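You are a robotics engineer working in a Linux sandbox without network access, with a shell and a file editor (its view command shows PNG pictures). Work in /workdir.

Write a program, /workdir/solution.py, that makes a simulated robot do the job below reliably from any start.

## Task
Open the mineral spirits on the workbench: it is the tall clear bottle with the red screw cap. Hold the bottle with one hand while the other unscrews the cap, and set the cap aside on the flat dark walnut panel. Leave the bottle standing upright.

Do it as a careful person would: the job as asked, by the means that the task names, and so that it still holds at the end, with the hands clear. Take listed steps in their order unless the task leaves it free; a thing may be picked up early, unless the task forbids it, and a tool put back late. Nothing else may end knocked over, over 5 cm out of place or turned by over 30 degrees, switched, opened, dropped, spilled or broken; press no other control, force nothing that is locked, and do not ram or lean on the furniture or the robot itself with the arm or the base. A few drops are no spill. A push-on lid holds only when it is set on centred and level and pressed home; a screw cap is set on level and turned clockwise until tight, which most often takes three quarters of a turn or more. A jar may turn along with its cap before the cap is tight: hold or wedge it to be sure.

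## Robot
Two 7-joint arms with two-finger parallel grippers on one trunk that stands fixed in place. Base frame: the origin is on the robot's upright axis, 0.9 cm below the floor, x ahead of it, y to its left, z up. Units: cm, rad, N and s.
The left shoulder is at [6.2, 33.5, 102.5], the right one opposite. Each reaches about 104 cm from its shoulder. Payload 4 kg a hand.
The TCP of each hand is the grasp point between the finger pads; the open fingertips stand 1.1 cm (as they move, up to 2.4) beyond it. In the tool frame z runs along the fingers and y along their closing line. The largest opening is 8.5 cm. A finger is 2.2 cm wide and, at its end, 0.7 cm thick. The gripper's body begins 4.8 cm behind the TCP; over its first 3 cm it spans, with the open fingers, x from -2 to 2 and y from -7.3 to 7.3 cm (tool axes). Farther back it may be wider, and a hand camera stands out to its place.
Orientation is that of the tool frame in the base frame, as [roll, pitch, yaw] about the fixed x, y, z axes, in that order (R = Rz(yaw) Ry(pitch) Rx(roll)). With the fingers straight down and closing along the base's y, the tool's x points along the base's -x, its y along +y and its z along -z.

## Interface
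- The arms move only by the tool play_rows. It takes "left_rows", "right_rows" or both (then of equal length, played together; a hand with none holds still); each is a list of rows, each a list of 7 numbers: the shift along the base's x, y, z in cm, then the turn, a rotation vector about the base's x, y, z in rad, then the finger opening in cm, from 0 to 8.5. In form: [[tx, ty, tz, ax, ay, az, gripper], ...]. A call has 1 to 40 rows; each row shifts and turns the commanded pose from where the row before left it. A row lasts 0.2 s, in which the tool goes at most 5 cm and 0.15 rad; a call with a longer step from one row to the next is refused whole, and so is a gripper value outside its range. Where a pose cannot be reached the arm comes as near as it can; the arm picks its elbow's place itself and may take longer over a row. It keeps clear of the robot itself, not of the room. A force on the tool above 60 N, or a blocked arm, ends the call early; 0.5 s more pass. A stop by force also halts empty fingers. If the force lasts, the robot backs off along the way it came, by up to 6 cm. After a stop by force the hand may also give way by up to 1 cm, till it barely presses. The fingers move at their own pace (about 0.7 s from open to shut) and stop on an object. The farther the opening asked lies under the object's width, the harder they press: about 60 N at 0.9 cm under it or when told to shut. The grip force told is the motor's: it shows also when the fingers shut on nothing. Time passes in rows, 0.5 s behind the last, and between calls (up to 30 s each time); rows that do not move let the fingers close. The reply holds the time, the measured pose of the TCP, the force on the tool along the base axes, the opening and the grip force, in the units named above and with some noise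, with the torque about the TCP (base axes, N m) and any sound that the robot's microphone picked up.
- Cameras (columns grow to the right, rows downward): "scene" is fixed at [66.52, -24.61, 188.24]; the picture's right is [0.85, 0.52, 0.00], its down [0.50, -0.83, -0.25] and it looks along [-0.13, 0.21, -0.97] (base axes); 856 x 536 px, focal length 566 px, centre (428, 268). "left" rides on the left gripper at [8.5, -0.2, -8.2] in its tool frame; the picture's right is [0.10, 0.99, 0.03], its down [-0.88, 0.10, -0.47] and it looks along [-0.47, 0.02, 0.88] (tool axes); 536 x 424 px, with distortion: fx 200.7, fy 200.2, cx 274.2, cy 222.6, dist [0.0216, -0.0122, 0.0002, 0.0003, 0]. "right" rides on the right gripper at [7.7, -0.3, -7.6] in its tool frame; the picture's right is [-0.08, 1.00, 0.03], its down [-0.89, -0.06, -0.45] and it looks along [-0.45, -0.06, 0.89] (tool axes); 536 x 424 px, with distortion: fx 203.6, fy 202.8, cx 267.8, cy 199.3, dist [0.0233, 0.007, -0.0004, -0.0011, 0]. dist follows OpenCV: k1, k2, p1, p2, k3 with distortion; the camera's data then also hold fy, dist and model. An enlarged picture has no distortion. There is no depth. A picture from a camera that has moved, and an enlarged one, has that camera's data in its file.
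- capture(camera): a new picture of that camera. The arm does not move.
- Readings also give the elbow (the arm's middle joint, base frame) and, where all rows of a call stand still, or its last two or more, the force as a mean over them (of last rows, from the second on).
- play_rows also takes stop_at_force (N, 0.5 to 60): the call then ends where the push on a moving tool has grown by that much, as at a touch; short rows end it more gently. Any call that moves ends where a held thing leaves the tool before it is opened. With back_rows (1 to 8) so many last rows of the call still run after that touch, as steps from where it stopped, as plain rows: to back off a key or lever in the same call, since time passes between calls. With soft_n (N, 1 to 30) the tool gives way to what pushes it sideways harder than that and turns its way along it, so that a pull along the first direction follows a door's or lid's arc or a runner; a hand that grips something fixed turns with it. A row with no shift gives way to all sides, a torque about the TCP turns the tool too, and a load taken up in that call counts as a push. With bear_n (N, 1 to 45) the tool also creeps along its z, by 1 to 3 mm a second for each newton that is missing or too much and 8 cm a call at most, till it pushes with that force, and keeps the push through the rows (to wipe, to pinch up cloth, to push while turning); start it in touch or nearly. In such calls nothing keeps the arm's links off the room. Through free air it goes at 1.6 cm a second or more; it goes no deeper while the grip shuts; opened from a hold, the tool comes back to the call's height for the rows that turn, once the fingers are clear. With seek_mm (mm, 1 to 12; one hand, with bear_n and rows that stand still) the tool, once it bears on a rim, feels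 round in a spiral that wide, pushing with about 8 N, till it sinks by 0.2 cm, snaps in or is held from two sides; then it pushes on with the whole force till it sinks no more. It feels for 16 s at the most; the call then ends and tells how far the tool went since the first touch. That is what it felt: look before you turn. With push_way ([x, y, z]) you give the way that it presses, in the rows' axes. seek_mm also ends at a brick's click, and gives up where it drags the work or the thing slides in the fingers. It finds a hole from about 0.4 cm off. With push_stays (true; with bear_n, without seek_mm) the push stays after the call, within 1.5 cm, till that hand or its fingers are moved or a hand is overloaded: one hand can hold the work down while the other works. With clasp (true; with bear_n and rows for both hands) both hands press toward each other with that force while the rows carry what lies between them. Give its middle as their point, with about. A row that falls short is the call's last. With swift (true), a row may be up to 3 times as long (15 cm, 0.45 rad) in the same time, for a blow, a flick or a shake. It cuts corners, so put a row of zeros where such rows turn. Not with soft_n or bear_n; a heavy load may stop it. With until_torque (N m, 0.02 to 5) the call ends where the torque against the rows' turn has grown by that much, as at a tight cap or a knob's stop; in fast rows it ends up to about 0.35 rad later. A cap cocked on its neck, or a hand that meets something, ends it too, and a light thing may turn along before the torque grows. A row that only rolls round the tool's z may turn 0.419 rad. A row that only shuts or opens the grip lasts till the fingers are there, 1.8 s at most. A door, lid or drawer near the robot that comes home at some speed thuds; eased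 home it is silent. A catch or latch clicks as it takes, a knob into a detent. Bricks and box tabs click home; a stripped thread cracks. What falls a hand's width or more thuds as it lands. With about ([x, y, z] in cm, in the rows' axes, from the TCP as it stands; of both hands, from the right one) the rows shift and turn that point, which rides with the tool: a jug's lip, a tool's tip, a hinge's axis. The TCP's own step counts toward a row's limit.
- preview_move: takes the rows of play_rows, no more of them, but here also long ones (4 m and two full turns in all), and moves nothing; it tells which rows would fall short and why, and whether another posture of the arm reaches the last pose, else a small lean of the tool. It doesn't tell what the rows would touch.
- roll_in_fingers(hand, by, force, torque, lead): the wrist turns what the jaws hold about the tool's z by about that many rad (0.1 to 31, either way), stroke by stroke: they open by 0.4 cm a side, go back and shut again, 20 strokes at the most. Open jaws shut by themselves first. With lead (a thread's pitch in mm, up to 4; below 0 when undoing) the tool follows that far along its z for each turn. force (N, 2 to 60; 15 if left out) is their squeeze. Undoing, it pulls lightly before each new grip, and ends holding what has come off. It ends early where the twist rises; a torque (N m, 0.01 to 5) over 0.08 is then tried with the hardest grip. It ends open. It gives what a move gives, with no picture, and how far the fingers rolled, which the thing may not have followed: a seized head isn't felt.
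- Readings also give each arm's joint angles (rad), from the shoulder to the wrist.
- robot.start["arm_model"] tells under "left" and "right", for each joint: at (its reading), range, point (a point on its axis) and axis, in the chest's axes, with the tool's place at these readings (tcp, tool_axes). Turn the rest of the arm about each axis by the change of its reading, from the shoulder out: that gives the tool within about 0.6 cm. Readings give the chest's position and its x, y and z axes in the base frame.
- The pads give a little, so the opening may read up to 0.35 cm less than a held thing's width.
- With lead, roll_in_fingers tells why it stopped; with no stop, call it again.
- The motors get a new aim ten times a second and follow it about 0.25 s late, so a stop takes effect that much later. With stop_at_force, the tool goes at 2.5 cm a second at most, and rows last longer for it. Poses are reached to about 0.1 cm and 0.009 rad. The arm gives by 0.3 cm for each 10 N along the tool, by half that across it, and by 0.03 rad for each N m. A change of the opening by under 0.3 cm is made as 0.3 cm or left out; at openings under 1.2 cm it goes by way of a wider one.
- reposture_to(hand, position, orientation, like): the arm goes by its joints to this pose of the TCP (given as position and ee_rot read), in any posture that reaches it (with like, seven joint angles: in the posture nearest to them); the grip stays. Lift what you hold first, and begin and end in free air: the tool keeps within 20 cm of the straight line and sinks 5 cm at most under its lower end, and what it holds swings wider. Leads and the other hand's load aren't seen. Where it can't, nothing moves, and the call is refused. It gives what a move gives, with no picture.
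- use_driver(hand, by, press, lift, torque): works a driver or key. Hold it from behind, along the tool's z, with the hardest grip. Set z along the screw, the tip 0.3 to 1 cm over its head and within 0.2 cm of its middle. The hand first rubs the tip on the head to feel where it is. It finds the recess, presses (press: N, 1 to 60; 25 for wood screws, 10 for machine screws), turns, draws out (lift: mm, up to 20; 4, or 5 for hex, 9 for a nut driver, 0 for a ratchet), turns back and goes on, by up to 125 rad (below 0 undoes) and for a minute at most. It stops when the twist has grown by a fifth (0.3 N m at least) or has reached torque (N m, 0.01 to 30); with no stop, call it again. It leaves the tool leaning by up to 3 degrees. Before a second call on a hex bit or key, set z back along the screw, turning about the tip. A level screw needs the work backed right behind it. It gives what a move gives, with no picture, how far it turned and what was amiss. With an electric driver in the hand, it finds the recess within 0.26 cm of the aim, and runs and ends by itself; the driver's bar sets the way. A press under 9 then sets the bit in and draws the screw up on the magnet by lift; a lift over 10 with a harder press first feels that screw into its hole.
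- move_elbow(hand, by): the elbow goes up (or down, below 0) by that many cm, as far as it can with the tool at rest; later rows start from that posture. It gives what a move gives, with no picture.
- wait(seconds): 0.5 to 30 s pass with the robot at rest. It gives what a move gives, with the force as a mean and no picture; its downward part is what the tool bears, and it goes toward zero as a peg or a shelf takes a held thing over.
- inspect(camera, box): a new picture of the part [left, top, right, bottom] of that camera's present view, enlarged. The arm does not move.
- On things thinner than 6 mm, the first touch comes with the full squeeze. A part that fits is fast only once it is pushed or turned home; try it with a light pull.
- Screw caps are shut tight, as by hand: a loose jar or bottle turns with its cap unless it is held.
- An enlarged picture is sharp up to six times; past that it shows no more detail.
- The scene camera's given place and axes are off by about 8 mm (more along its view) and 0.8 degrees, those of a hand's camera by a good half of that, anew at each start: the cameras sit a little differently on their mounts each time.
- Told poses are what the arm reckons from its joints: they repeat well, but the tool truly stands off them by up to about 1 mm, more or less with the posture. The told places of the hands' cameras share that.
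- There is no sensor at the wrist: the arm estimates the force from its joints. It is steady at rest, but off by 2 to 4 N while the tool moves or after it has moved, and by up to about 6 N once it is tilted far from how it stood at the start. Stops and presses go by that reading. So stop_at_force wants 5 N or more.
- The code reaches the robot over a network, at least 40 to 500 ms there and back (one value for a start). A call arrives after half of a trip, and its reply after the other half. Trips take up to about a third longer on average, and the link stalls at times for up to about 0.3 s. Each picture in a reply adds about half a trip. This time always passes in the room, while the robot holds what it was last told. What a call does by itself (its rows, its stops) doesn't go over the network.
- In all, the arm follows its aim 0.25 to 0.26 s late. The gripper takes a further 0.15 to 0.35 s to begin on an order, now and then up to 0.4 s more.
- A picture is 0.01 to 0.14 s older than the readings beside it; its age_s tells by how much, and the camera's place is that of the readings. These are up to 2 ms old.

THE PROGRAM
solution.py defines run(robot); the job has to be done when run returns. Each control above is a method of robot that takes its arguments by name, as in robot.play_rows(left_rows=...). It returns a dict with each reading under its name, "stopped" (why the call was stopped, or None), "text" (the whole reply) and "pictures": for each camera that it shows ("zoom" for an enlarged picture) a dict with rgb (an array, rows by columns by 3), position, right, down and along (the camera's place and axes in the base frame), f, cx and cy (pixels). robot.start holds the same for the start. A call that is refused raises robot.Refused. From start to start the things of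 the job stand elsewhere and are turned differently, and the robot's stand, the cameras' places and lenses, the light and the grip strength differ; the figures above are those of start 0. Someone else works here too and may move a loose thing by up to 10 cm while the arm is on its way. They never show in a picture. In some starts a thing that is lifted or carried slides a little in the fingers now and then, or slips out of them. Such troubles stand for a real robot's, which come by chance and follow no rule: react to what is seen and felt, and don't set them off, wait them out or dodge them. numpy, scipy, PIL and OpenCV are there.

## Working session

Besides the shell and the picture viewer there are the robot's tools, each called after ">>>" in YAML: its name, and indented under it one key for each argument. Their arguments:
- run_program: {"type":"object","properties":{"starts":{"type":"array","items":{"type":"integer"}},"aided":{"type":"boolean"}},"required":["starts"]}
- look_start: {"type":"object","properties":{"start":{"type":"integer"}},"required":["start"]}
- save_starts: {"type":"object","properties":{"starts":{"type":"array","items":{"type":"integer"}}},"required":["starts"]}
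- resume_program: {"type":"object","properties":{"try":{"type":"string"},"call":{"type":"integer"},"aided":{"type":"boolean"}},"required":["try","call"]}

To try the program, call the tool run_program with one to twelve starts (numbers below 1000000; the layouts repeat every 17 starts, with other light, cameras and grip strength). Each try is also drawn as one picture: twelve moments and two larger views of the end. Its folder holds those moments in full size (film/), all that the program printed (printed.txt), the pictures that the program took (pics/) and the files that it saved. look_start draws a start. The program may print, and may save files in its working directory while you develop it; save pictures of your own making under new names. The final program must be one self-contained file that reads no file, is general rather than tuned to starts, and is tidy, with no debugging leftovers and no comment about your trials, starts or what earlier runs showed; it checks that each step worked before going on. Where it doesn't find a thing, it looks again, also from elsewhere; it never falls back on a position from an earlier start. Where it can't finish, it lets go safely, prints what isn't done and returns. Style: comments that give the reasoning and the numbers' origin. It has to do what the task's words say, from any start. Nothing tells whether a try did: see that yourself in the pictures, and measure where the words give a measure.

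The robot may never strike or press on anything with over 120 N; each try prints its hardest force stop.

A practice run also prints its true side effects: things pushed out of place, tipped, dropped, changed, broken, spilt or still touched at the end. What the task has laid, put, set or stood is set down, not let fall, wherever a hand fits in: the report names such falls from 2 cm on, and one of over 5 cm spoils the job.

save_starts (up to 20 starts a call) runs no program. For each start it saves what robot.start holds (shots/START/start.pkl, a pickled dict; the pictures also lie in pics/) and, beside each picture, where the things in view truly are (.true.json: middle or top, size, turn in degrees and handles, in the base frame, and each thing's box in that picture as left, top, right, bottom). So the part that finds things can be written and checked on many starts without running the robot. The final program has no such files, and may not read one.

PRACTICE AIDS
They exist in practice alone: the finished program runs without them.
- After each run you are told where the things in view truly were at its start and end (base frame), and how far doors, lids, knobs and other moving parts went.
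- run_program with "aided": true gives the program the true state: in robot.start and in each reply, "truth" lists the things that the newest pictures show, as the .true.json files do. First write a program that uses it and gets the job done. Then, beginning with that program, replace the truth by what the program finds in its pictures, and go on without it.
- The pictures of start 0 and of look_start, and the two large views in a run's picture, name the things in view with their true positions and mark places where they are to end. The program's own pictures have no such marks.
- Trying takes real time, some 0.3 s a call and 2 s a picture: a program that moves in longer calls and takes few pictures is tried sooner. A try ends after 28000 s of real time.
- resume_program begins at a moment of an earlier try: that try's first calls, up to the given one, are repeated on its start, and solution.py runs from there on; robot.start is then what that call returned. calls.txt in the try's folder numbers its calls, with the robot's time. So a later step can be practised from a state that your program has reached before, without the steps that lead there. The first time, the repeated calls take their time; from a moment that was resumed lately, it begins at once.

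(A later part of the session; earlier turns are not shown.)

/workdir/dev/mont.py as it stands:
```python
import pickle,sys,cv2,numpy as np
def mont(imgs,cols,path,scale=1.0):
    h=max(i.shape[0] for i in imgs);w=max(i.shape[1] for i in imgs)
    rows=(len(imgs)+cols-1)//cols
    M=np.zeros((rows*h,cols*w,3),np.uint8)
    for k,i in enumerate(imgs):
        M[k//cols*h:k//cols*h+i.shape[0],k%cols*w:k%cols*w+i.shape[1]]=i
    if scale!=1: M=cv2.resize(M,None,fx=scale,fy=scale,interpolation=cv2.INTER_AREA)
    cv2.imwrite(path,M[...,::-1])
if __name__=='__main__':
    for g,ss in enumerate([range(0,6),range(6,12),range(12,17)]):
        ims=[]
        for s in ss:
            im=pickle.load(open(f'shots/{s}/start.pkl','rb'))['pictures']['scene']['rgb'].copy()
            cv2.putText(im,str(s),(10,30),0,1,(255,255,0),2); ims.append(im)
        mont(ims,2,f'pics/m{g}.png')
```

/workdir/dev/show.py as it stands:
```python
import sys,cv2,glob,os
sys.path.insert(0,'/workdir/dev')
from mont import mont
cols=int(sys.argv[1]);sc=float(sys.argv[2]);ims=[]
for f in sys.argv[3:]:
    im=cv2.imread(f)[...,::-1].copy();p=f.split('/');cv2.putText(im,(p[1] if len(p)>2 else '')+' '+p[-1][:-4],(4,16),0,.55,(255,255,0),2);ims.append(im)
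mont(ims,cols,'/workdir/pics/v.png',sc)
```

>>> resume_program:
  try: "019_start109"
  call: 26

```text
start 109: the program ran to its end; ended at 366 s after 242 calls; force stops 0; side effects: none; picture: runs/025_start109/film.png
truly, at the start (base frame, cm): mineral spirits middle [88.6, 0.0, 97.4], turned -5.0 degrees; walnut back panel middle [77.2, -30.5, 86.6], turned 34.0 degrees; vice screw bar middle [57.0, 23.7, 90.1], turned to -0.0 degrees (shut 0.0, open 200.0); vice jaw middle [64.3, 23.5, 92.4], slid to -0.0 (shut 0.0, open 7.7)
truly, at the end (base frame, cm): mineral spirits middle [88.6, 0.0, 97.4], turned -5.0 degrees; walnut back panel middle [77.2, -30.5, 86.6], turned 34.0 degrees; lid middle [88.6, 0.0, 108.4], turned 30.0 degrees; glue bottle middle [105.1, -0.3, 94.1], turned -61.0 degrees; water spray bottle middle [101.4, 13.7, 96.5], turned -114.0 degrees; water spray bottle trigger middle [102.6, 16.4, 103.0], turned to -0.0 degrees (shut 0.0, open 20.0); dowel tin middle [107.5, -16.7, 88.1], turned -33.0 degrees; brush cup middle [85.6, 25.5, 90.2], turned -40.0 degrees; dowel pin middle [101.5, -22.2, 86.1], turned 86.0 degrees; dowel pin middle [96.1, -25.0, 86.1], turned 71.0 degrees; adjustable wrench middle [115.5, 2.0, 86.1], turned -81.0 degrees; dowel pin middle [94.5, -31.7, 86.1], turned 145.0 degrees; vice jaw middle [64.3, 23.5, 92.4], slid to -0.0 (shut 0.0, open 7.7); dowel pin middle [97.9, -35.7, 86.1], turned 126.0 degrees; vice screw bar middle [57.0, 23.7, 90.1], turned to -0.0 degrees (shut 0.0, open 200.0); stubby screwdriver middle [115.2, -22.3, 116.9], turned -134.0 degrees
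truly, parts that move: vice screw bar turns from 0 (shut) to 200 (open) degrees: -0 at the start, -0 to -0 on the way, -0 at the end; vice jaw slides from 0 (shut) to 77 (open) mm: -0 at the start, -0 to -0 on the way, -0 at the end; water spray bottle trigger turns from 0 (shut) to 20 (open) degrees: -0 at the start, -0 to -0 on the way, -0 at the end

 8.4 7.0: 7.04/0>7.04 7.04/0>7.04 7.04/0>7.04 7.04/0>7.04 7.04/0>7.04 7.04/0>7.04 7.04/0>7.04 7.04/0>7.04 7.04/0>7.04 7.04/0>7.04 7.04/0>7.04 7.04/0>7.04 7.04/0>7.04 7.04/0>7.04 7.04/0>7.04 7.04/0>7.04 7.04/0>7.04 7.04/0>7.04 7.04/0>7.04 7.04/0>7.04 
 7.7 7.0: 7.04/0>7.04 7.04/0>7.04 7.04/0>7.04 7.04/0>7.04 7.04/0>7.04 7.04/0>7.04 7.04/0>7.04 7.04/0>7.04 7.04/0>7.04 7.04/0>7.04 7.04/0>7.04 7.04/0>7.04 7.04/0>7.04 7.04/0>7.04 7.04/0>7.04 7.04/0>7.04 7.04/0>7.04 7.04/0>7.04 7.04/0>7.04 7.04/0>7.04 
 7.32 7.0: 7.04/0>7.04 7.04/0>7.04 7.04/0>7.04 7.04/0>7.04 7.04/0>7.04 7.04/0>7.04 7.04/0>7.04 7.04/0>7.04 7.04/0>7.04 7.04/0>7.04 7.04/0>7.04 7.04/0>7.04 7.04/0>7.04 7.04/0>7.04 7.04/0>7.04 7.04/0>7.04 7.04/0>7.04 7.04/0>7.04 7.04/0>7.04 7.04/0>7.04 
 6.5 7.0: 7.04/0>7.04 7.04/0>7.04 7.04/0>7.04 7.04/0>7.04 7.04/0>7.04 7.04/0>7.04 7.04/0>7.04 7.04/0>7.04 7.04/0>7.04 7.04/0>7.04 7.04/0>7.04 7.04/0>7.04 7.04/0>7.04 7.04/0>7.04 7.04/0>7.04 7.04/0>7.04 7.04/0>7.04 7.04/0>7.04 7.04/0>7.04 7.04/0>7.04 1.400000000000034
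```

```bash
cd /workdir && cat > solution.py <<'E'
import numpy as np
def run(robot):
    def call(o,n=1,d=(0,0)): return robot.play_rows(right_rows=[[*d,0,0,0,0,o]]*n)
    def f(r): return f"{r['right_opening']:.2f}/{r['right_finger_force']:.1f}"+('!' if r['stopped'] else '')+('CRACK' if 'crack' in r['text'] else '')
    if robot.start['left_opening']<5:
        print(robot.start['text'][:600]);print([f(robot.wait(seconds=.5)) for k in range(4)],f(call(6.87)),f(call(7.4)),f(call(7.8)));return
    for k in range(30):
        call(7.48,1,(.04,.04));print(f(call(7.16)),f(call(6.84)),end=' | ')
E
```

```text
(no output)
```

>>> resume_program:
  try: "019_start109"
  call: 26

```text
start 109: the program ran to its end; ended at 174 s after 90 calls; force stops 0; side effects: the hand isn't clear of white spirit; picture: runs/026_start109/film.png
truly, at the start (base frame, cm): mineral spirits middle [88.6, 0.0, 97.4], turned -5.0 degrees; walnut back panel middle [77.2, -30.5, 86.6], turned 34.0 degrees; vice screw bar middle [57.0, 23.7, 90.1], turned to -0.0 degrees (shut 0.0, open 200.0); vice jaw middle [64.3, 23.5, 92.4], slid to -0.0 (shut 0.0, open 7.7)
truly, at the end (base frame, cm): mineral spirits middle [89.4, 0.5, 97.4], turned -1.0 degrees; walnut back panel middle [77.2, -30.5, 86.6], turned 34.0 degrees; lid middle [89.4, 0.5, 108.4], turned 34.0 degrees; glue bottle middle [105.1, -0.3, 94.1], turned -61.0 degrees; water spray bottle middle [101.4, 13.7, 96.5], turned -114.0 degrees; water spray bottle trigger middle [102.6, 16.4, 103.0], turned to -0.0 degrees (shut 0.0, open 20.0); brush cup middle [85.6, 25.5, 90.2], turned -40.0 degrees; dowel tin middle [107.5, -16.7, 88.1], turned -33.0 degrees; adjustable wrench middle [115.5, 2.0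, 86.1], turned -81.0 degrees; dowel pin middle [101.5, -22.2, 86.1], turned 86.0 degrees; dowel pin middle [96.1, -25.0, 86.1], turned 71.0 degrees; vice jaw middle [64.3, 23.5, 92.4], slid to -0.0 (shut 0.0, open 7.7); dowel pin middle [94.5, -31.7, 86.1], turned 145.0 degrees; dowel pin middle [97.9, -35.7, 86.1], turned 126.0 degrees; vice screw bar middle [57.0, 23.7, 90.1], turned to -0.0 degrees (shut 0.0, open 200.0); stubby screwdriver middle [115.2, -22.3, 116.9], turned -134.0 degrees
truly, parts that move: vice screw bar turns from 0 (shut) to 200 (open) degrees: -0 at the start, -0 to -0 on the way, -0 at the end; vice jaw slides from 0 (shut) to 77 (open) mm: -0 at the start, -0 to -0 on the way, -0 at the end; water spray bottle trigger turns from 0 (shut) to 20 (open) degrees: -0 at the start, -0 to -0 on the way, -0 at the end
7.24/0.6 6.92/5.3 | 7.21/0.0 6.83/7.4 | 7.24/0.0 6.92/5.5 | 7.21/0.0 6.80/8.2 | 7.21/0.1 6.77/9.2 | 7.16/0.3 6.83/7.8 | 7.21/0.1 6.83/7.8 | 7.21/0.1 6.83/7.3 | 7.21/0.0 6.80/7.5 | 7.21/0.1 6.83/6.2 | 7.24/0.1 6.89/3.8 | 7.21/0.1 6.80/6.8 | 7.16/0.0 6.24/25.9 | 7.16/0.1 6.89/1.3 | 7.16/0.0 6.89/0.0 | 7.21/0.1 6.89/0.0 | 7.21/0.1 6.89/0.3 | 7.21/0.1 6.89/0.0 | 7.21/0.0 6.89/0.0 | 7.21/0.0 6.89/0.0 | 7.21/0.0 6.89/0.0 | 7.21/0.0 6.89/0.6 | 7.21/0.1 6.89/0.1 | 7.21/0.0 6.89/0.3 | 7.21/0.0 6.89/0.1 | 7.21/0.2 6.89/0.2 | 7.21/0.0 6.89/0.4 | 7.21/0.1 6.89/0.0 | 7.21/0.0 6.89/0.1 | 7.21/0.0 6.89/0.1 |
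```

>>> resume_program:
  try: "019_start117"
  call: 40

```text
start 117: the program ran to its end; ended at 76 s after 7 calls; force stops 0; side effects: white spirit/cap is still touched; picture: runs/027_start117/film.png
truly, at the start (base frame, cm): mineral spirits middle [71.2, 7.1, 103.3], turned 155.0 degrees; walnut back panel middle [74.5, -22.7, 91.9], turned -112.0 degrees; vice screw bar middle [57.8, 25.0, 95.6], turned to -0.0 degrees (shut 0.0, open 200.0); lid middle [71.2, 7.1, 115.0], turned 155.0 degrees; vice jaw middle [65.4, 24.6, 98.1], slid to -0.0 (shut 0.0, open 8.2)
truly, at the end (base frame, cm): mineral spirits middle [71.3, 7.3, 103.4], turned 157.0 degrees; walnut back panel middle [74.5, -22.7, 91.9], turned -112.0 degrees; lid middle [71.3, 7.3, 115.1], turned -152.0 degrees; brush cup middle [83.1, 12.4, 96.0], turned 2.0 degrees; vice jaw middle [65.4, 24.6, 98.1], slid to -0.0 (shut 0.0, open 8.2); water spray bottle middle [94.1, 7.3, 102.4], turned -117.0 degrees; vice screw bar middle [57.8, 25.0, 95.6], turned to -0.0 degrees (shut 0.0, open 200.0); water spray bottle trigger middle [95.6, 10.1, 109.4], turned to -0.0 degrees (shut 0.0, open 20.0); glue bottle middle [102.7, -1.6, 99.2], turned -59.0 degrees; dowel tin middle [99.8, -16.6, 93.4], turned -34.0 degrees
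truly, parts that move: vice screw bar turns from 0 (shut) to 200 (open) degrees: -0 at the start, -0 to -0 on the way, -0 at the end; vice jaw slides from 0 (shut) to 82 (open) mm: -0 at the start, -0 to -0 on the way, -0 at the end; water spray bottle trigger turns from 0 (shut) to 20 (open) degrees: -0 at the start, -0 to -0 on the way, -0 at the end
clock: 68.4
left_position: [70.09, 7.23, 116.65]
left_ee_rot: [3.14, -0.965, 0.075]
left_ft_force: [0.6, 0.8, 1.0]
left_torque: [-0.1, 0.08, -0.02]
left_opening: 3.48
left_finger_force: 91.7
left_joint angles: [1.312, 0.639, 1.269, 1.403, -0.372, 0.583, -0.288]
left_elbow: [13.49, 8.49, 135.9]
right_position: [71.12, 7.15, 101.76]
right_ee_rot: [-3.136, -1.526, 0.949]
right_ft_force: [0.3, -2.6, 0.6]
right_torque: [-0.04, 0.07, 0.31]
right_opening: 7.36
right_finger_force: 16.5
right_joint angles: [-0.234, 1.157, -0.977, 1.662, 0.73, -0.569, 0.337]
right_elbow: [43.11, -42.7, 119.88]
left join
['7.04/11.5', '7.04/11.5', '7.04/11.6', '7.04/11.8'] 7.04/11.4 7.44/1.7 7.84/0.1
```

```bash
cd /workdir && grep -v ' insp \| capt ' runs/019_start118/log.txt | sed -E 's/ q\[[^]]*\]//' | cut -c1-220 | tail -5; python3 dev/show.py 4 0.55 $(ls runs/019_start112/pics/*.png | tail -6 | head -3) $(ls runs/019_start118/film/*.png | tail -2 | head -1) $(ls runs/019_start113/pics/*.png | tail -6 | head -3) $(ls runs/019_start118/film/*.png | tail -1)
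```

```text
66 140.3 play right n8 p[79.98 -7.93 127.09] |l F[0 -1 0] Tz0.10 o3.60/48 |r F[0 1 1] Tz-0.03 o8.51/0 min[89.0 1.3 104.6] y92 t0 lid[89.1 1.5 120.8] y109 t1
67 145.9 repo right n0 p[47.94 -42.03 134.05] |l F[-1 0 0] Tz-0.18 o3.60/48 |r F[-1 1 -1] Tz-0.09 o8.51/0 min[89.0 1.3 104.6] y92 t0 lid[89.1 1.5 120.9] y109 t1
## panel [0.50 -0.50 0.00]
71 152.5 play left n30 p[75.15 -24.76 111.42] |l F[-1 0 0] Tz0.26 o0.00/35 |r F[-1 1 0] Tz-0.08 o8.51/0 min[89.0 1.3 104.6] y92 t0 lid[93.4 -32.8 93.7] y154 t153 STOP stopped in row 23 (left hand): the held thing left th
## carried stopped in row 23 (left hand): the held thing left the tool; the commanded pose is now the measured one
```

View /workdir/pics/v.png

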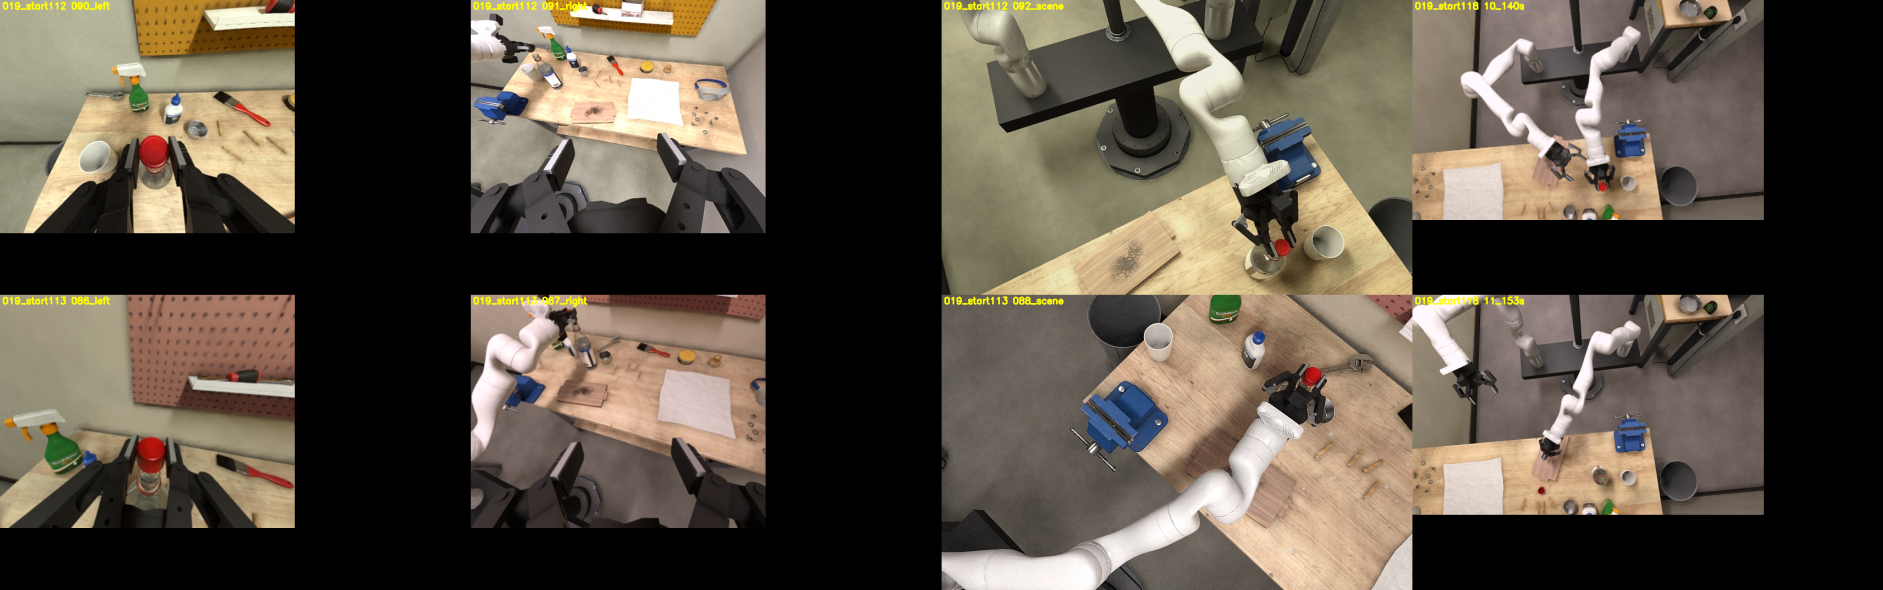

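```bash
cd /workdir && cat > solution.py <<'E'
import numpy as np
def run(robot):
    def f(r):
        l=[x for x in r['truth'] if x['name']=='lid']
        print(r['clock'],r['left_position'],r['left_opening'],r['left_finger_force'],l and (np.round(np.array(l[0]['centre'])-r['left_position'],1).tolist(),l[0]['tilt']),bool(r['stopped']));return r
    rows=[[-.7,-1.3,-.45,0,0,-.035,0]]*20+[[0,0,-1,0,0,0,0]]*10
    for k in range(0,30,3):
        if f(robot.play_rows(left_rows=rows[k:k+3]))['stopped']: break
    f(robot.wait(seconds=1));print([x for x in robot.capture(camera='scene')['truth'] if x['name']=='lid'])
E
```

```text
(no output)
```

>>> resume_program:
  try: "019_start118"
  call: 70
  aided: true

```text
start 118: the program ran to its end; ended at 147 s after 6 calls; force stops 0; side effects: white spirit/cap is still touched; picture: runs/028_start118/film.png
truly, at the start (base frame, cm): mineral spirits middle [89.0, 1.3, 104.6], turned 94.0 degrees; walnut back panel middle [75.5, -25.4, 92.9], turned -113.0 degrees; vice screw bar middle [59.5, 23.0, 96.7], turned to -0.0 degrees (shut 0.0, open 200.0); vice jaw middle [67.3, 22.6, 99.2], slid to -0.0 (shut 0.0, open 8.4)
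truly, at the end (base frame, cm): mineral spirits middle [89.2, 1.5, 104.6], turned 92.0 degrees; walnut back panel middle [75.5, -25.4, 92.9], turned -113.0 degrees; lid middle [82.8, -10.4, 117.1], turned 81.0 degrees; water spray bottle trigger middle [104.6, 5.5, 110.8], turned to -0.0 degrees (shut 0.0, open 20.0); glue bottle middle [106.8, -6.7, 101.8], turned -95.0 degrees; dowel tin middle [104.0, -16.9, 94.5], turned 23.0 degrees; water spray bottle middle [107.3, 3.7, 103.7], turned -35.0 degrees; brush cup middle [92.6, 16.4, 97.1], turned 40.0 degrees; dowel pin middle [101.6, -27.7, 92.4], turned 110.0 degrees; left workbench drawer middle [85.1, -8.7, 79.1], slid to 0.0 (shut 0.0, open 40.4); vice jaw middle [67.3, 22.6, 99.2], slid to -0.0 (shut 0.0, open 8.4); dowel pin middle [104.0, -32.1, 92.4], turned 85.0 degrees; dowel pin middle [103.4, -35.3, 92.4], turned 94.0 degrees
truly, parts that move: vice screw bar turns from 0 (shut) to 200 (open) degrees: -0 at the start, -0 to -0 on the way, -0 at the end; vice jaw slides from 0 (shut) to 84 (open) mm: -0 at the start, -0 to -0 on the way, -0 at the end; water spray bottle trigger turns from 0 (shut) to 20 (open) degrees: -0 at the start, -0 to -0 on the way, -0 at the end; left workbench drawer slides from 0 (shut) to 404 (open) mm: 0 at the start, 0 to 0 on the way, 0 at the end
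140.5 [86.19, -1.74, 121.18] 3.56 47.0 ([1.1, -0.1, -1.5], 3) False
142.0 [84.12, -5.22, 119.9] 3.56 46.9 ([1.1, -0.2, -1.5], 4) False
143.3 [82.4, -8.55, 118.52] 3.56 46.7 ([1.1, -0.3, -1.5], 4) False
145.2 [81.64, -10.1, 118.56] 3.56 46.9 ([1.1, -0.4, -1.5], 6) True
147.0 [81.7, -10.0, 118.61] 3.56 47.2 ([1.1, -0.4, -1.4], 5) False
[{'name': 'lid', 'centre': [82.8, -10.4, 117.1], 'size': [3.6, 3.6, 2.3], 'yaw': 81.0, 'tilt': 5, 'foot_top_z': [115.8, 118.5]}]
```

```bash
cd /workdir && cat > solution.py <<'E'
import numpy as np
def run(robot):
    def f(r):
        l=[x for x in r['truth'] if x['name']=='lid']
        print(r['clock'],r['left_position'],r['left_opening'],r['left_finger_force'],l and (np.round(np.array(l[0]['centre'])-r['left_position'],1).tolist(),l[0]['tilt']),r['stopped'],np.round(r['left_joint angles'],1));return r
    rows=[[-.57,-1.14,-.48,0,0,-.03,0]]*24+[[0,0,-1,0,0,0,0]]*9
    for k in range(0,33,3):
        if f(robot.play_rows(left_rows=rows[k:k+3]))['left_opening']<1: break
    f(robot.wait(seconds=1));print([x for x in robot.capture(camera='left')['truth'] if x['name']=='lid'])
E
```

```text
(no output)
```

>>> resume_program:
  try: "019_start118"
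  call: 70
  aided: true

```text
start 118: the program ran to its end; ended at 158 s after 13 calls; force stops 0; side effects: white spirit/cap is still touched; picture: runs/029_start118/film.png
truly, at the start (base frame, cm): mineral spirits middle [89.0, 1.3, 104.6], turned 94.0 degrees; walnut back panel middle [75.5, -25.4, 92.9], turned -113.0 degrees; vice screw bar middle [59.5, 23.0, 96.7], turned to -0.0 degrees (shut 0.0, open 200.0); vice jaw middle [67.3, 22.6, 99.2], slid to -0.0 (shut 0.0, open 8.4)
truly, at the end (base frame, cm): mineral spirits middle [89.2, 1.5, 104.6], turned 92.0 degrees; walnut back panel middle [75.5, -25.4, 92.9], turned -113.0 degrees; lid middle [79.8, -17.5, 110.2], turned 62.0 degrees; dowel tin middle [104.0, -16.9, 94.5], turned 23.0 degrees; dowel pin middle [101.6, -27.7, 92.4], turned 110.0 degrees; glue bottle middle [106.8, -6.7, 101.8], turned -95.0 degrees; water spray bottle trigger middle [104.6, 5.5, 110.8], turned to -0.0 degrees (shut 0.0, open 20.0); dowel pin middle [104.0, -32.1, 92.4], turned 85.0 degrees; dowel pin middle [103.4, -35.3, 92.4], turned 94.0 degrees; water spray bottle middle [107.3, 3.7, 103.7], turned -35.0 degrees; brush cup middle [92.6, 16.4, 97.1], turned 40.0 degrees; dowel pin middle [100.8, -43.5, 92.4], turned 68.0 degrees; vice jaw middle [67.3, 22.6, 99.2], slid to -0.0 (shut 0.0, open 8.4)
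truly, parts that move: vice screw bar turns from 0 (shut) to 200 (open) degrees: -0 at the start, -0 to -0 on the way, -0 at the end; vice jaw slides from 0 (shut) to 84 (open) mm: -0 at the start, -0 to -0 on the way, -0 at the end; water spray bottle trigger turns from 0 (shut) to 20 (open) degrees: -0 at the start, -0 to -0 on the way, -0 at the end
140.5 [86.48, -1.34, 121.1] 3.56 47.0 ([1.1, -0.1, -1.5], 3) None [ 0.8  0.9  0.9  0.6 -0.3  0.7 -0.5]
141.8 [85.02, -4.31, 119.62] 3.56 46.9 ([1.1, -0.2, -1.5], 4) None [ 0.9  0.9  0.9  0.8 -0.3  0.6 -0.4]
143.2 [83.56, -7.24, 118.41] 3.56 46.7 ([1.0, -0.3, -1.5], 4) None [ 0.9  0.8  0.7  0.9 -0.3  0.5 -0.2]
145.1 [82.83, -8.82, 118.07] 3.56 46.9 ([1.1, -0.4, -1.5], 4) stopped in row 3 (left hand): the arm was blocked (hand on the other arm); the commanded pose is now the measured one [ 0.8  0.8  0.6  0.9 -0.3  0.4 -0.1]
146.6 [81.87, -10.94, 117.67] 3.56 47.2 ([1.0, -0.6, -1.5], 5) None [ 0.7  0.8  0.4  0.9 -0.4  0.4  0. ]
148.7 [81.15, -12.57, 117.53] 3.56 46.6 ([0.9, -0.6, -1.4], 6) stopped in row 3 (left hand): the arm was blocked (hand on the other arm); the commanded pose is now the measured one [ 0.6  0.7  0.2  0.9 -0.4  0.3  0.2]
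150.0 [79.97, -14.97, 116.9] 3.56 47.2 ([0.9, -0.7, -1.4], 7) None [ 0.6  0.8  0.   0.9 -0.4  0.3  0.3]
151.8 [79.42, -16.69, 116.77] 3.56 46.9 ([0.9, -0.9, -1.4], 9) stopped in row 3 (left hand): the arm was blocked (hand on the other arm); the commanded pose is now the measured one [ 0.5  0.8 -0.1  0.9 -0.4  0.3  0.5]
153.1 [79.29, -16.52, 115.64] 3.56 47.3 ([0.8, -0.9, -1.4], 8) None [ 0.5  0.8 -0.1  0.9 -0.4  0.3  0.5]
154.4 [79.13, -16.55, 113.71] 3.56 47.1 ([0.9, -0.8, -1.4], 8) None [ 0.4  0.8 -0.2  1.  -0.4  0.2  0.5]
156.2 [78.92, -16.61, 111.54] 3.56 46.8 ([0.9, -0.8, -1.4], 8) stopped in row 3 (left hand): the arm was blocked (hand on the other arm); the commanded pose is now the measured one [ 0.4  0.8 -0.2  1.1 -0.4  0.1  0.5]
157.9 [78.91, -16.63, 111.62] 3.56 47.3 ([0.9, -0.9, -1.4], 8) None [ 0.4  0.8 -0.3  1.1 -0.4  0.1  0.6]
[{'name': 'lid', 'centre': [79.8, -17.5, 110.2], 'size': [3.6, 3.6, 2.3], 'yaw': 62.0, 'tilt': 8, 'foot_top_z': [108.7, 111.7]}]
```

```bash
cd /workdir && tail -7 runs/019_start118/calls.txt; sed -i "s/^    rows=/    print(robot.start.get('right_position'),robot.wait(seconds=.5)['right_position'])\n    print(robot.reposture_to(hand='right',position=[48,-42,134],orientation=[3.14,-.87,.35])['right_position'])\n    rows=/" solution.py
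```

```text
65 137.7 s play_rows
66 140.3 s play_rows
67 145.9 s reposture_to
68 146.1 s capture
69 146.4 s capture
70 146.8 s capture
71 152.5 s play_rows
```

>>> resume_program:
  try: "019_start118"
  call: 70
  aided: true

```text
start 118: the program ran to its end; ended at 162 s after 15 calls; force stops 0; side effects: white spirit/cap is still touched; picture: runs/030_start118/film.png
truly, at the start (base frame, cm): mineral spirits middle [89.0, 1.3, 104.6], turned 94.0 degrees; walnut back panel middle [75.5, -25.4, 92.9], turned -113.0 degrees; vice screw bar middle [59.5, 23.0, 96.7], turned to -0.0 degrees (shut 0.0, open 200.0); vice jaw middle [67.3, 22.6, 99.2], slid to -0.0 (shut 0.0, open 8.4)
truly, at the end (base frame, cm): mineral spirits middle [89.2, 1.5, 104.6], turned 92.0 degrees; walnut back panel middle [75.5, -25.4, 92.9], turned -113.0 degrees; lid middle [75.2, -26.6, 100.5], turned 65.0 degrees; dowel pin middle [101.6, -27.7, 92.4], turned 110.0 degrees; left workbench drawer middle [85.1, -8.7, 79.1], slid to 0.0 (shut 0.0, open 40.4); dowel pin middle [104.0, -32.1, 92.4], turned 85.0 degrees; dowel pin middle [103.4, -35.3, 92.4], turned 94.0 degrees; dowel tin middle [104.0, -16.9, 94.5], turned 23.0 degrees; dowel pin middle [100.8, -43.5, 92.4], turned 68.0 degrees; glue bottle middle [106.8, -6.7, 101.8], turned -95.0 degrees; large combination wrench middle [113.7, -37.6, 92.9], turned -69.0 degrees; water spray bottle middle [107.3, 3.7, 103.7], turned -35.0 degrees; water spray bottle trigger middle [104.6, 5.5, 110.8], turned to -0.0 degrees (shut 0.0, open 20.0)
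truly, parts that move: vice screw bar turns from 0 (shut) to 200 (open) degrees: -0 at the start, -0 to -0 on the way, -0 at the end; vice jaw slides from 0 (shut) to 84 (open) mm: -0 at the start, -0 to -0 on the way, -0 at the end; water spray bottle trigger turns from 0 (shut) to 20 (open) degrees: -0 at the start, -0 to -0 on the way, -0 at the end; left workbench drawer slides from 0 (shut) to 404 (open) mm: 0 at the start, 0 to 0 on the way, 0 at the end
[80.02, -8.01, 127.01] [80.02, -8.01, 127.02]
[47.98, -42.0, 133.99]
147.2 [86.24, -1.99, 121.01] 3.56 46.9 ([1.1, -0.0, -1.5], 3) None [ 0.8  0.9  0.9  0.6 -0.3  0.7 -0.5]
148.5 [84.53, -5.44, 119.54] 3.56 47.0 ([1.1, -0.1, -1.5], 3) None [ 0.9  0.9  0.9  0.7 -0.3  0.6 -0.4]
149.9 [82.79, -8.9, 118.12] 3.56 46.7 ([1.1, -0.2, -1.5], 3) None [ 0.9  0.9  0.8  0.8 -0.3  0.6 -0.3]
151.2 [81.14, -12.31, 116.74] 3.56 47.2 ([1.1, -0.3, -1.5], 3) None [ 0.9  0.8  0.8  0.9 -0.3  0.5 -0.3]
152.5 [79.38, -15.71, 115.28] 3.56 47.5 ([1.0, -0.4, -1.5], 3) None [ 0.9  0.8  0.7  0.9 -0.3  0.4 -0.2]
153.8 [77.75, -19.15, 113.74] 3.56 47.0 ([1.0, -0.5, -1.4], 3) None [ 0.9  0.8  0.6  0.9 -0.3  0.3 -0.1]
155.2 [76.04, -22.54, 112.28] 3.56 46.8 ([1.0, -0.6, -1.5], 4) None [ 0.9  0.8  0.4  0.9 -0.3  0.3 -0. ]
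156.5 [74.33, -25.94, 110.91] 3.56 46.9 ([0.9, -0.7, -1.5], 4) None [ 0.9  0.9  0.3  0.9 -0.3  0.3  0.1]
157.8 [74.26, -25.96, 107.87] 3.56 46.6 ([0.9, -0.6, -1.5], 4) None [ 0.9  0.9  0.3  1.  -0.3  0.2  0.1]
159.1 [74.34, -25.92, 104.89] 3.56 47.1 ([0.9, -0.7, -1.5], 4) None [ 0.9  0.9  0.3  1.  -0.3  0.1  0.1]
160.4 [74.32, -25.94, 101.94] 3.56 47.4 ([0.9, -0.7, -1.5], 4) None [ 0.8  0.9  0.2  1.1 -0.3  0.   0.1]
162.1 [74.29, -25.97, 101.96] 3.56 47.5 ([0.9, -0.6, -1.5], 4) None [ 0.8  0.9  0.2  1.1 -0.3  0.   0.1]
[{'name': 'lid', 'centre': [75.2, -26.6, 100.5], 'size': [3.6, 3.6, 2.3], 'yaw': 65.0, 'tilt': 4, 'foot_top_z': [99.2, 101.7]}]
```

```bash
cd /workdir && for d in runs/018_* runs/019_*; do echo "${d##*start}: $(grep -A12 '## plan' $d/log.txt | grep -o 'right n[0-9]* p\[[^]]*\] q\[[^]]*\]' | sed -n '1p;5p' | sed 's/right n[0-9]*//' | tr '\n' ' ') L $(grep -B1 '## down' $d/log.txt | grep -o 'q\[[^]]*\]')"; done; cat > solution.py <<'E'
import numpy as np
def run(robot):
    robot.capture(camera='right')
    robot.play_rows(right_rows=[[0,0,0,0,0,0,7.3]])
    robot.capture(camera='right')
    robot.play_rows(left_rows=[[0,0,.25,0,0,0,0]]*3)
    robot.capture(camera='right')
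    robot.play_rows(left_rows=[[0,0,-.25,0,0,0,0]]*3)
    robot.play_rows(left_rows=[[0,0,0,0,0,-.1,0]]*3,about=[.6,-.85,0])
    robot.capture(camera='right')
E
grep -n 'left n1 ' runs/019_start106/log.txt | head -1 | cut -c1-50
```

```text
0:  p[57.67 -4.59 114.32] q[-0.7 0.7 -1.1 2.1 1.0 -0.6 -0.1]  L q[0.6 1.1 -0.1 1.1 -2.1 -0.0 2.2]
1:  p[59.15 -11.82 127.93] q[-1.1 0.8 -1.7 1.9 0.8 -0.1 -0.1]  L q[0.9 1.0 0.1 1.0 -0.4 0.2 0.2]
2:  p[86.53 0.64 126.52] q[0.1 0.8 -0.3 0.9 -1.5 0.6 1.7]  L q[0.6 0.8 -0.1 1.3 -0.3 -0.1 0.3]
105:  p[79.75 -2.27 124.42] q[0.2 0.5 -0.0 1.4 -2.2 0.5 2.3]  L q[0.8 1.1 0.1 0.7 -0.4 0.2 0.3]
106:  p[54.88 -7.57 114.17] q[-0.8 0.7 -1.2 2.2 1.1 -0.7 -0.2]  L q[1.0 1.0 0.6 1.5 -2.7 0.2 2.2]
107:  p[68.23 2.77 123.97] q[-0.4 1.0 -1.3 1.1 -0.5 0.7 1.5]  L q[0.7 1.1 0.2 0.8 -0.5 0.3 0.3]
108:  p[56.73 -18.18 113.41] q[-1.0 0.5 -1.0 2.2 1.1 -0.8 -0.2]  L q[0.8 1.1 0.0 1.0 -0.6 0.0 0.6]
109:  p[79.60 -9.36 117.44] q[-0.6 1.1 -1.4 1.5 0.9 -0.0 0.2]  L q[0.8 1.3 0.3 0.6 -0.5 0.4 0.3]
110:  p[67.80 -3.10 115.31] q[-0.5 0.8 -1.1 1.8 0.9 -0.5 -0.1]  L q[0.4 1.0 -0.3 1.3 -0.8 -0.2 0.9]
111:  L 
112:  p[78.35 -0.97 113.00] q[-0.1 0.9 -0.5 1.2 1.6 -0.8 -1.0]  L q[0.3 1.2 0.6 0.8 -1.1 0.4 0.6]
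113:  p[86.61 -10.23 122.82] q[-0.5 1.2 -1.5 1.1 0.8 0.2 0.4]  L q[1.0 1.1 0.9 1.3 -2.1 0.5 1.5]
114:  p[60.64 -11.90 123.82] q[-1.0 0.7 -1.6 2.0 0.9 -0.2 -0.2]  L q[0.8 1.0 0.2 1.0 -0.6 0.2 0.5]
117:  p[63.57 -3.37 124.26] q[-0.7 0.8 -1.5 1.8 0.8 -0.1 0.0]  L 
118:  p[79.99 -8.09 125.73] q[-0.5 1.0 -1.5 1.3 0.7 0.1 0.3]  L 
51:41 72.8 play left n1 p[61.36 4.27 106.72] q[0.0
```

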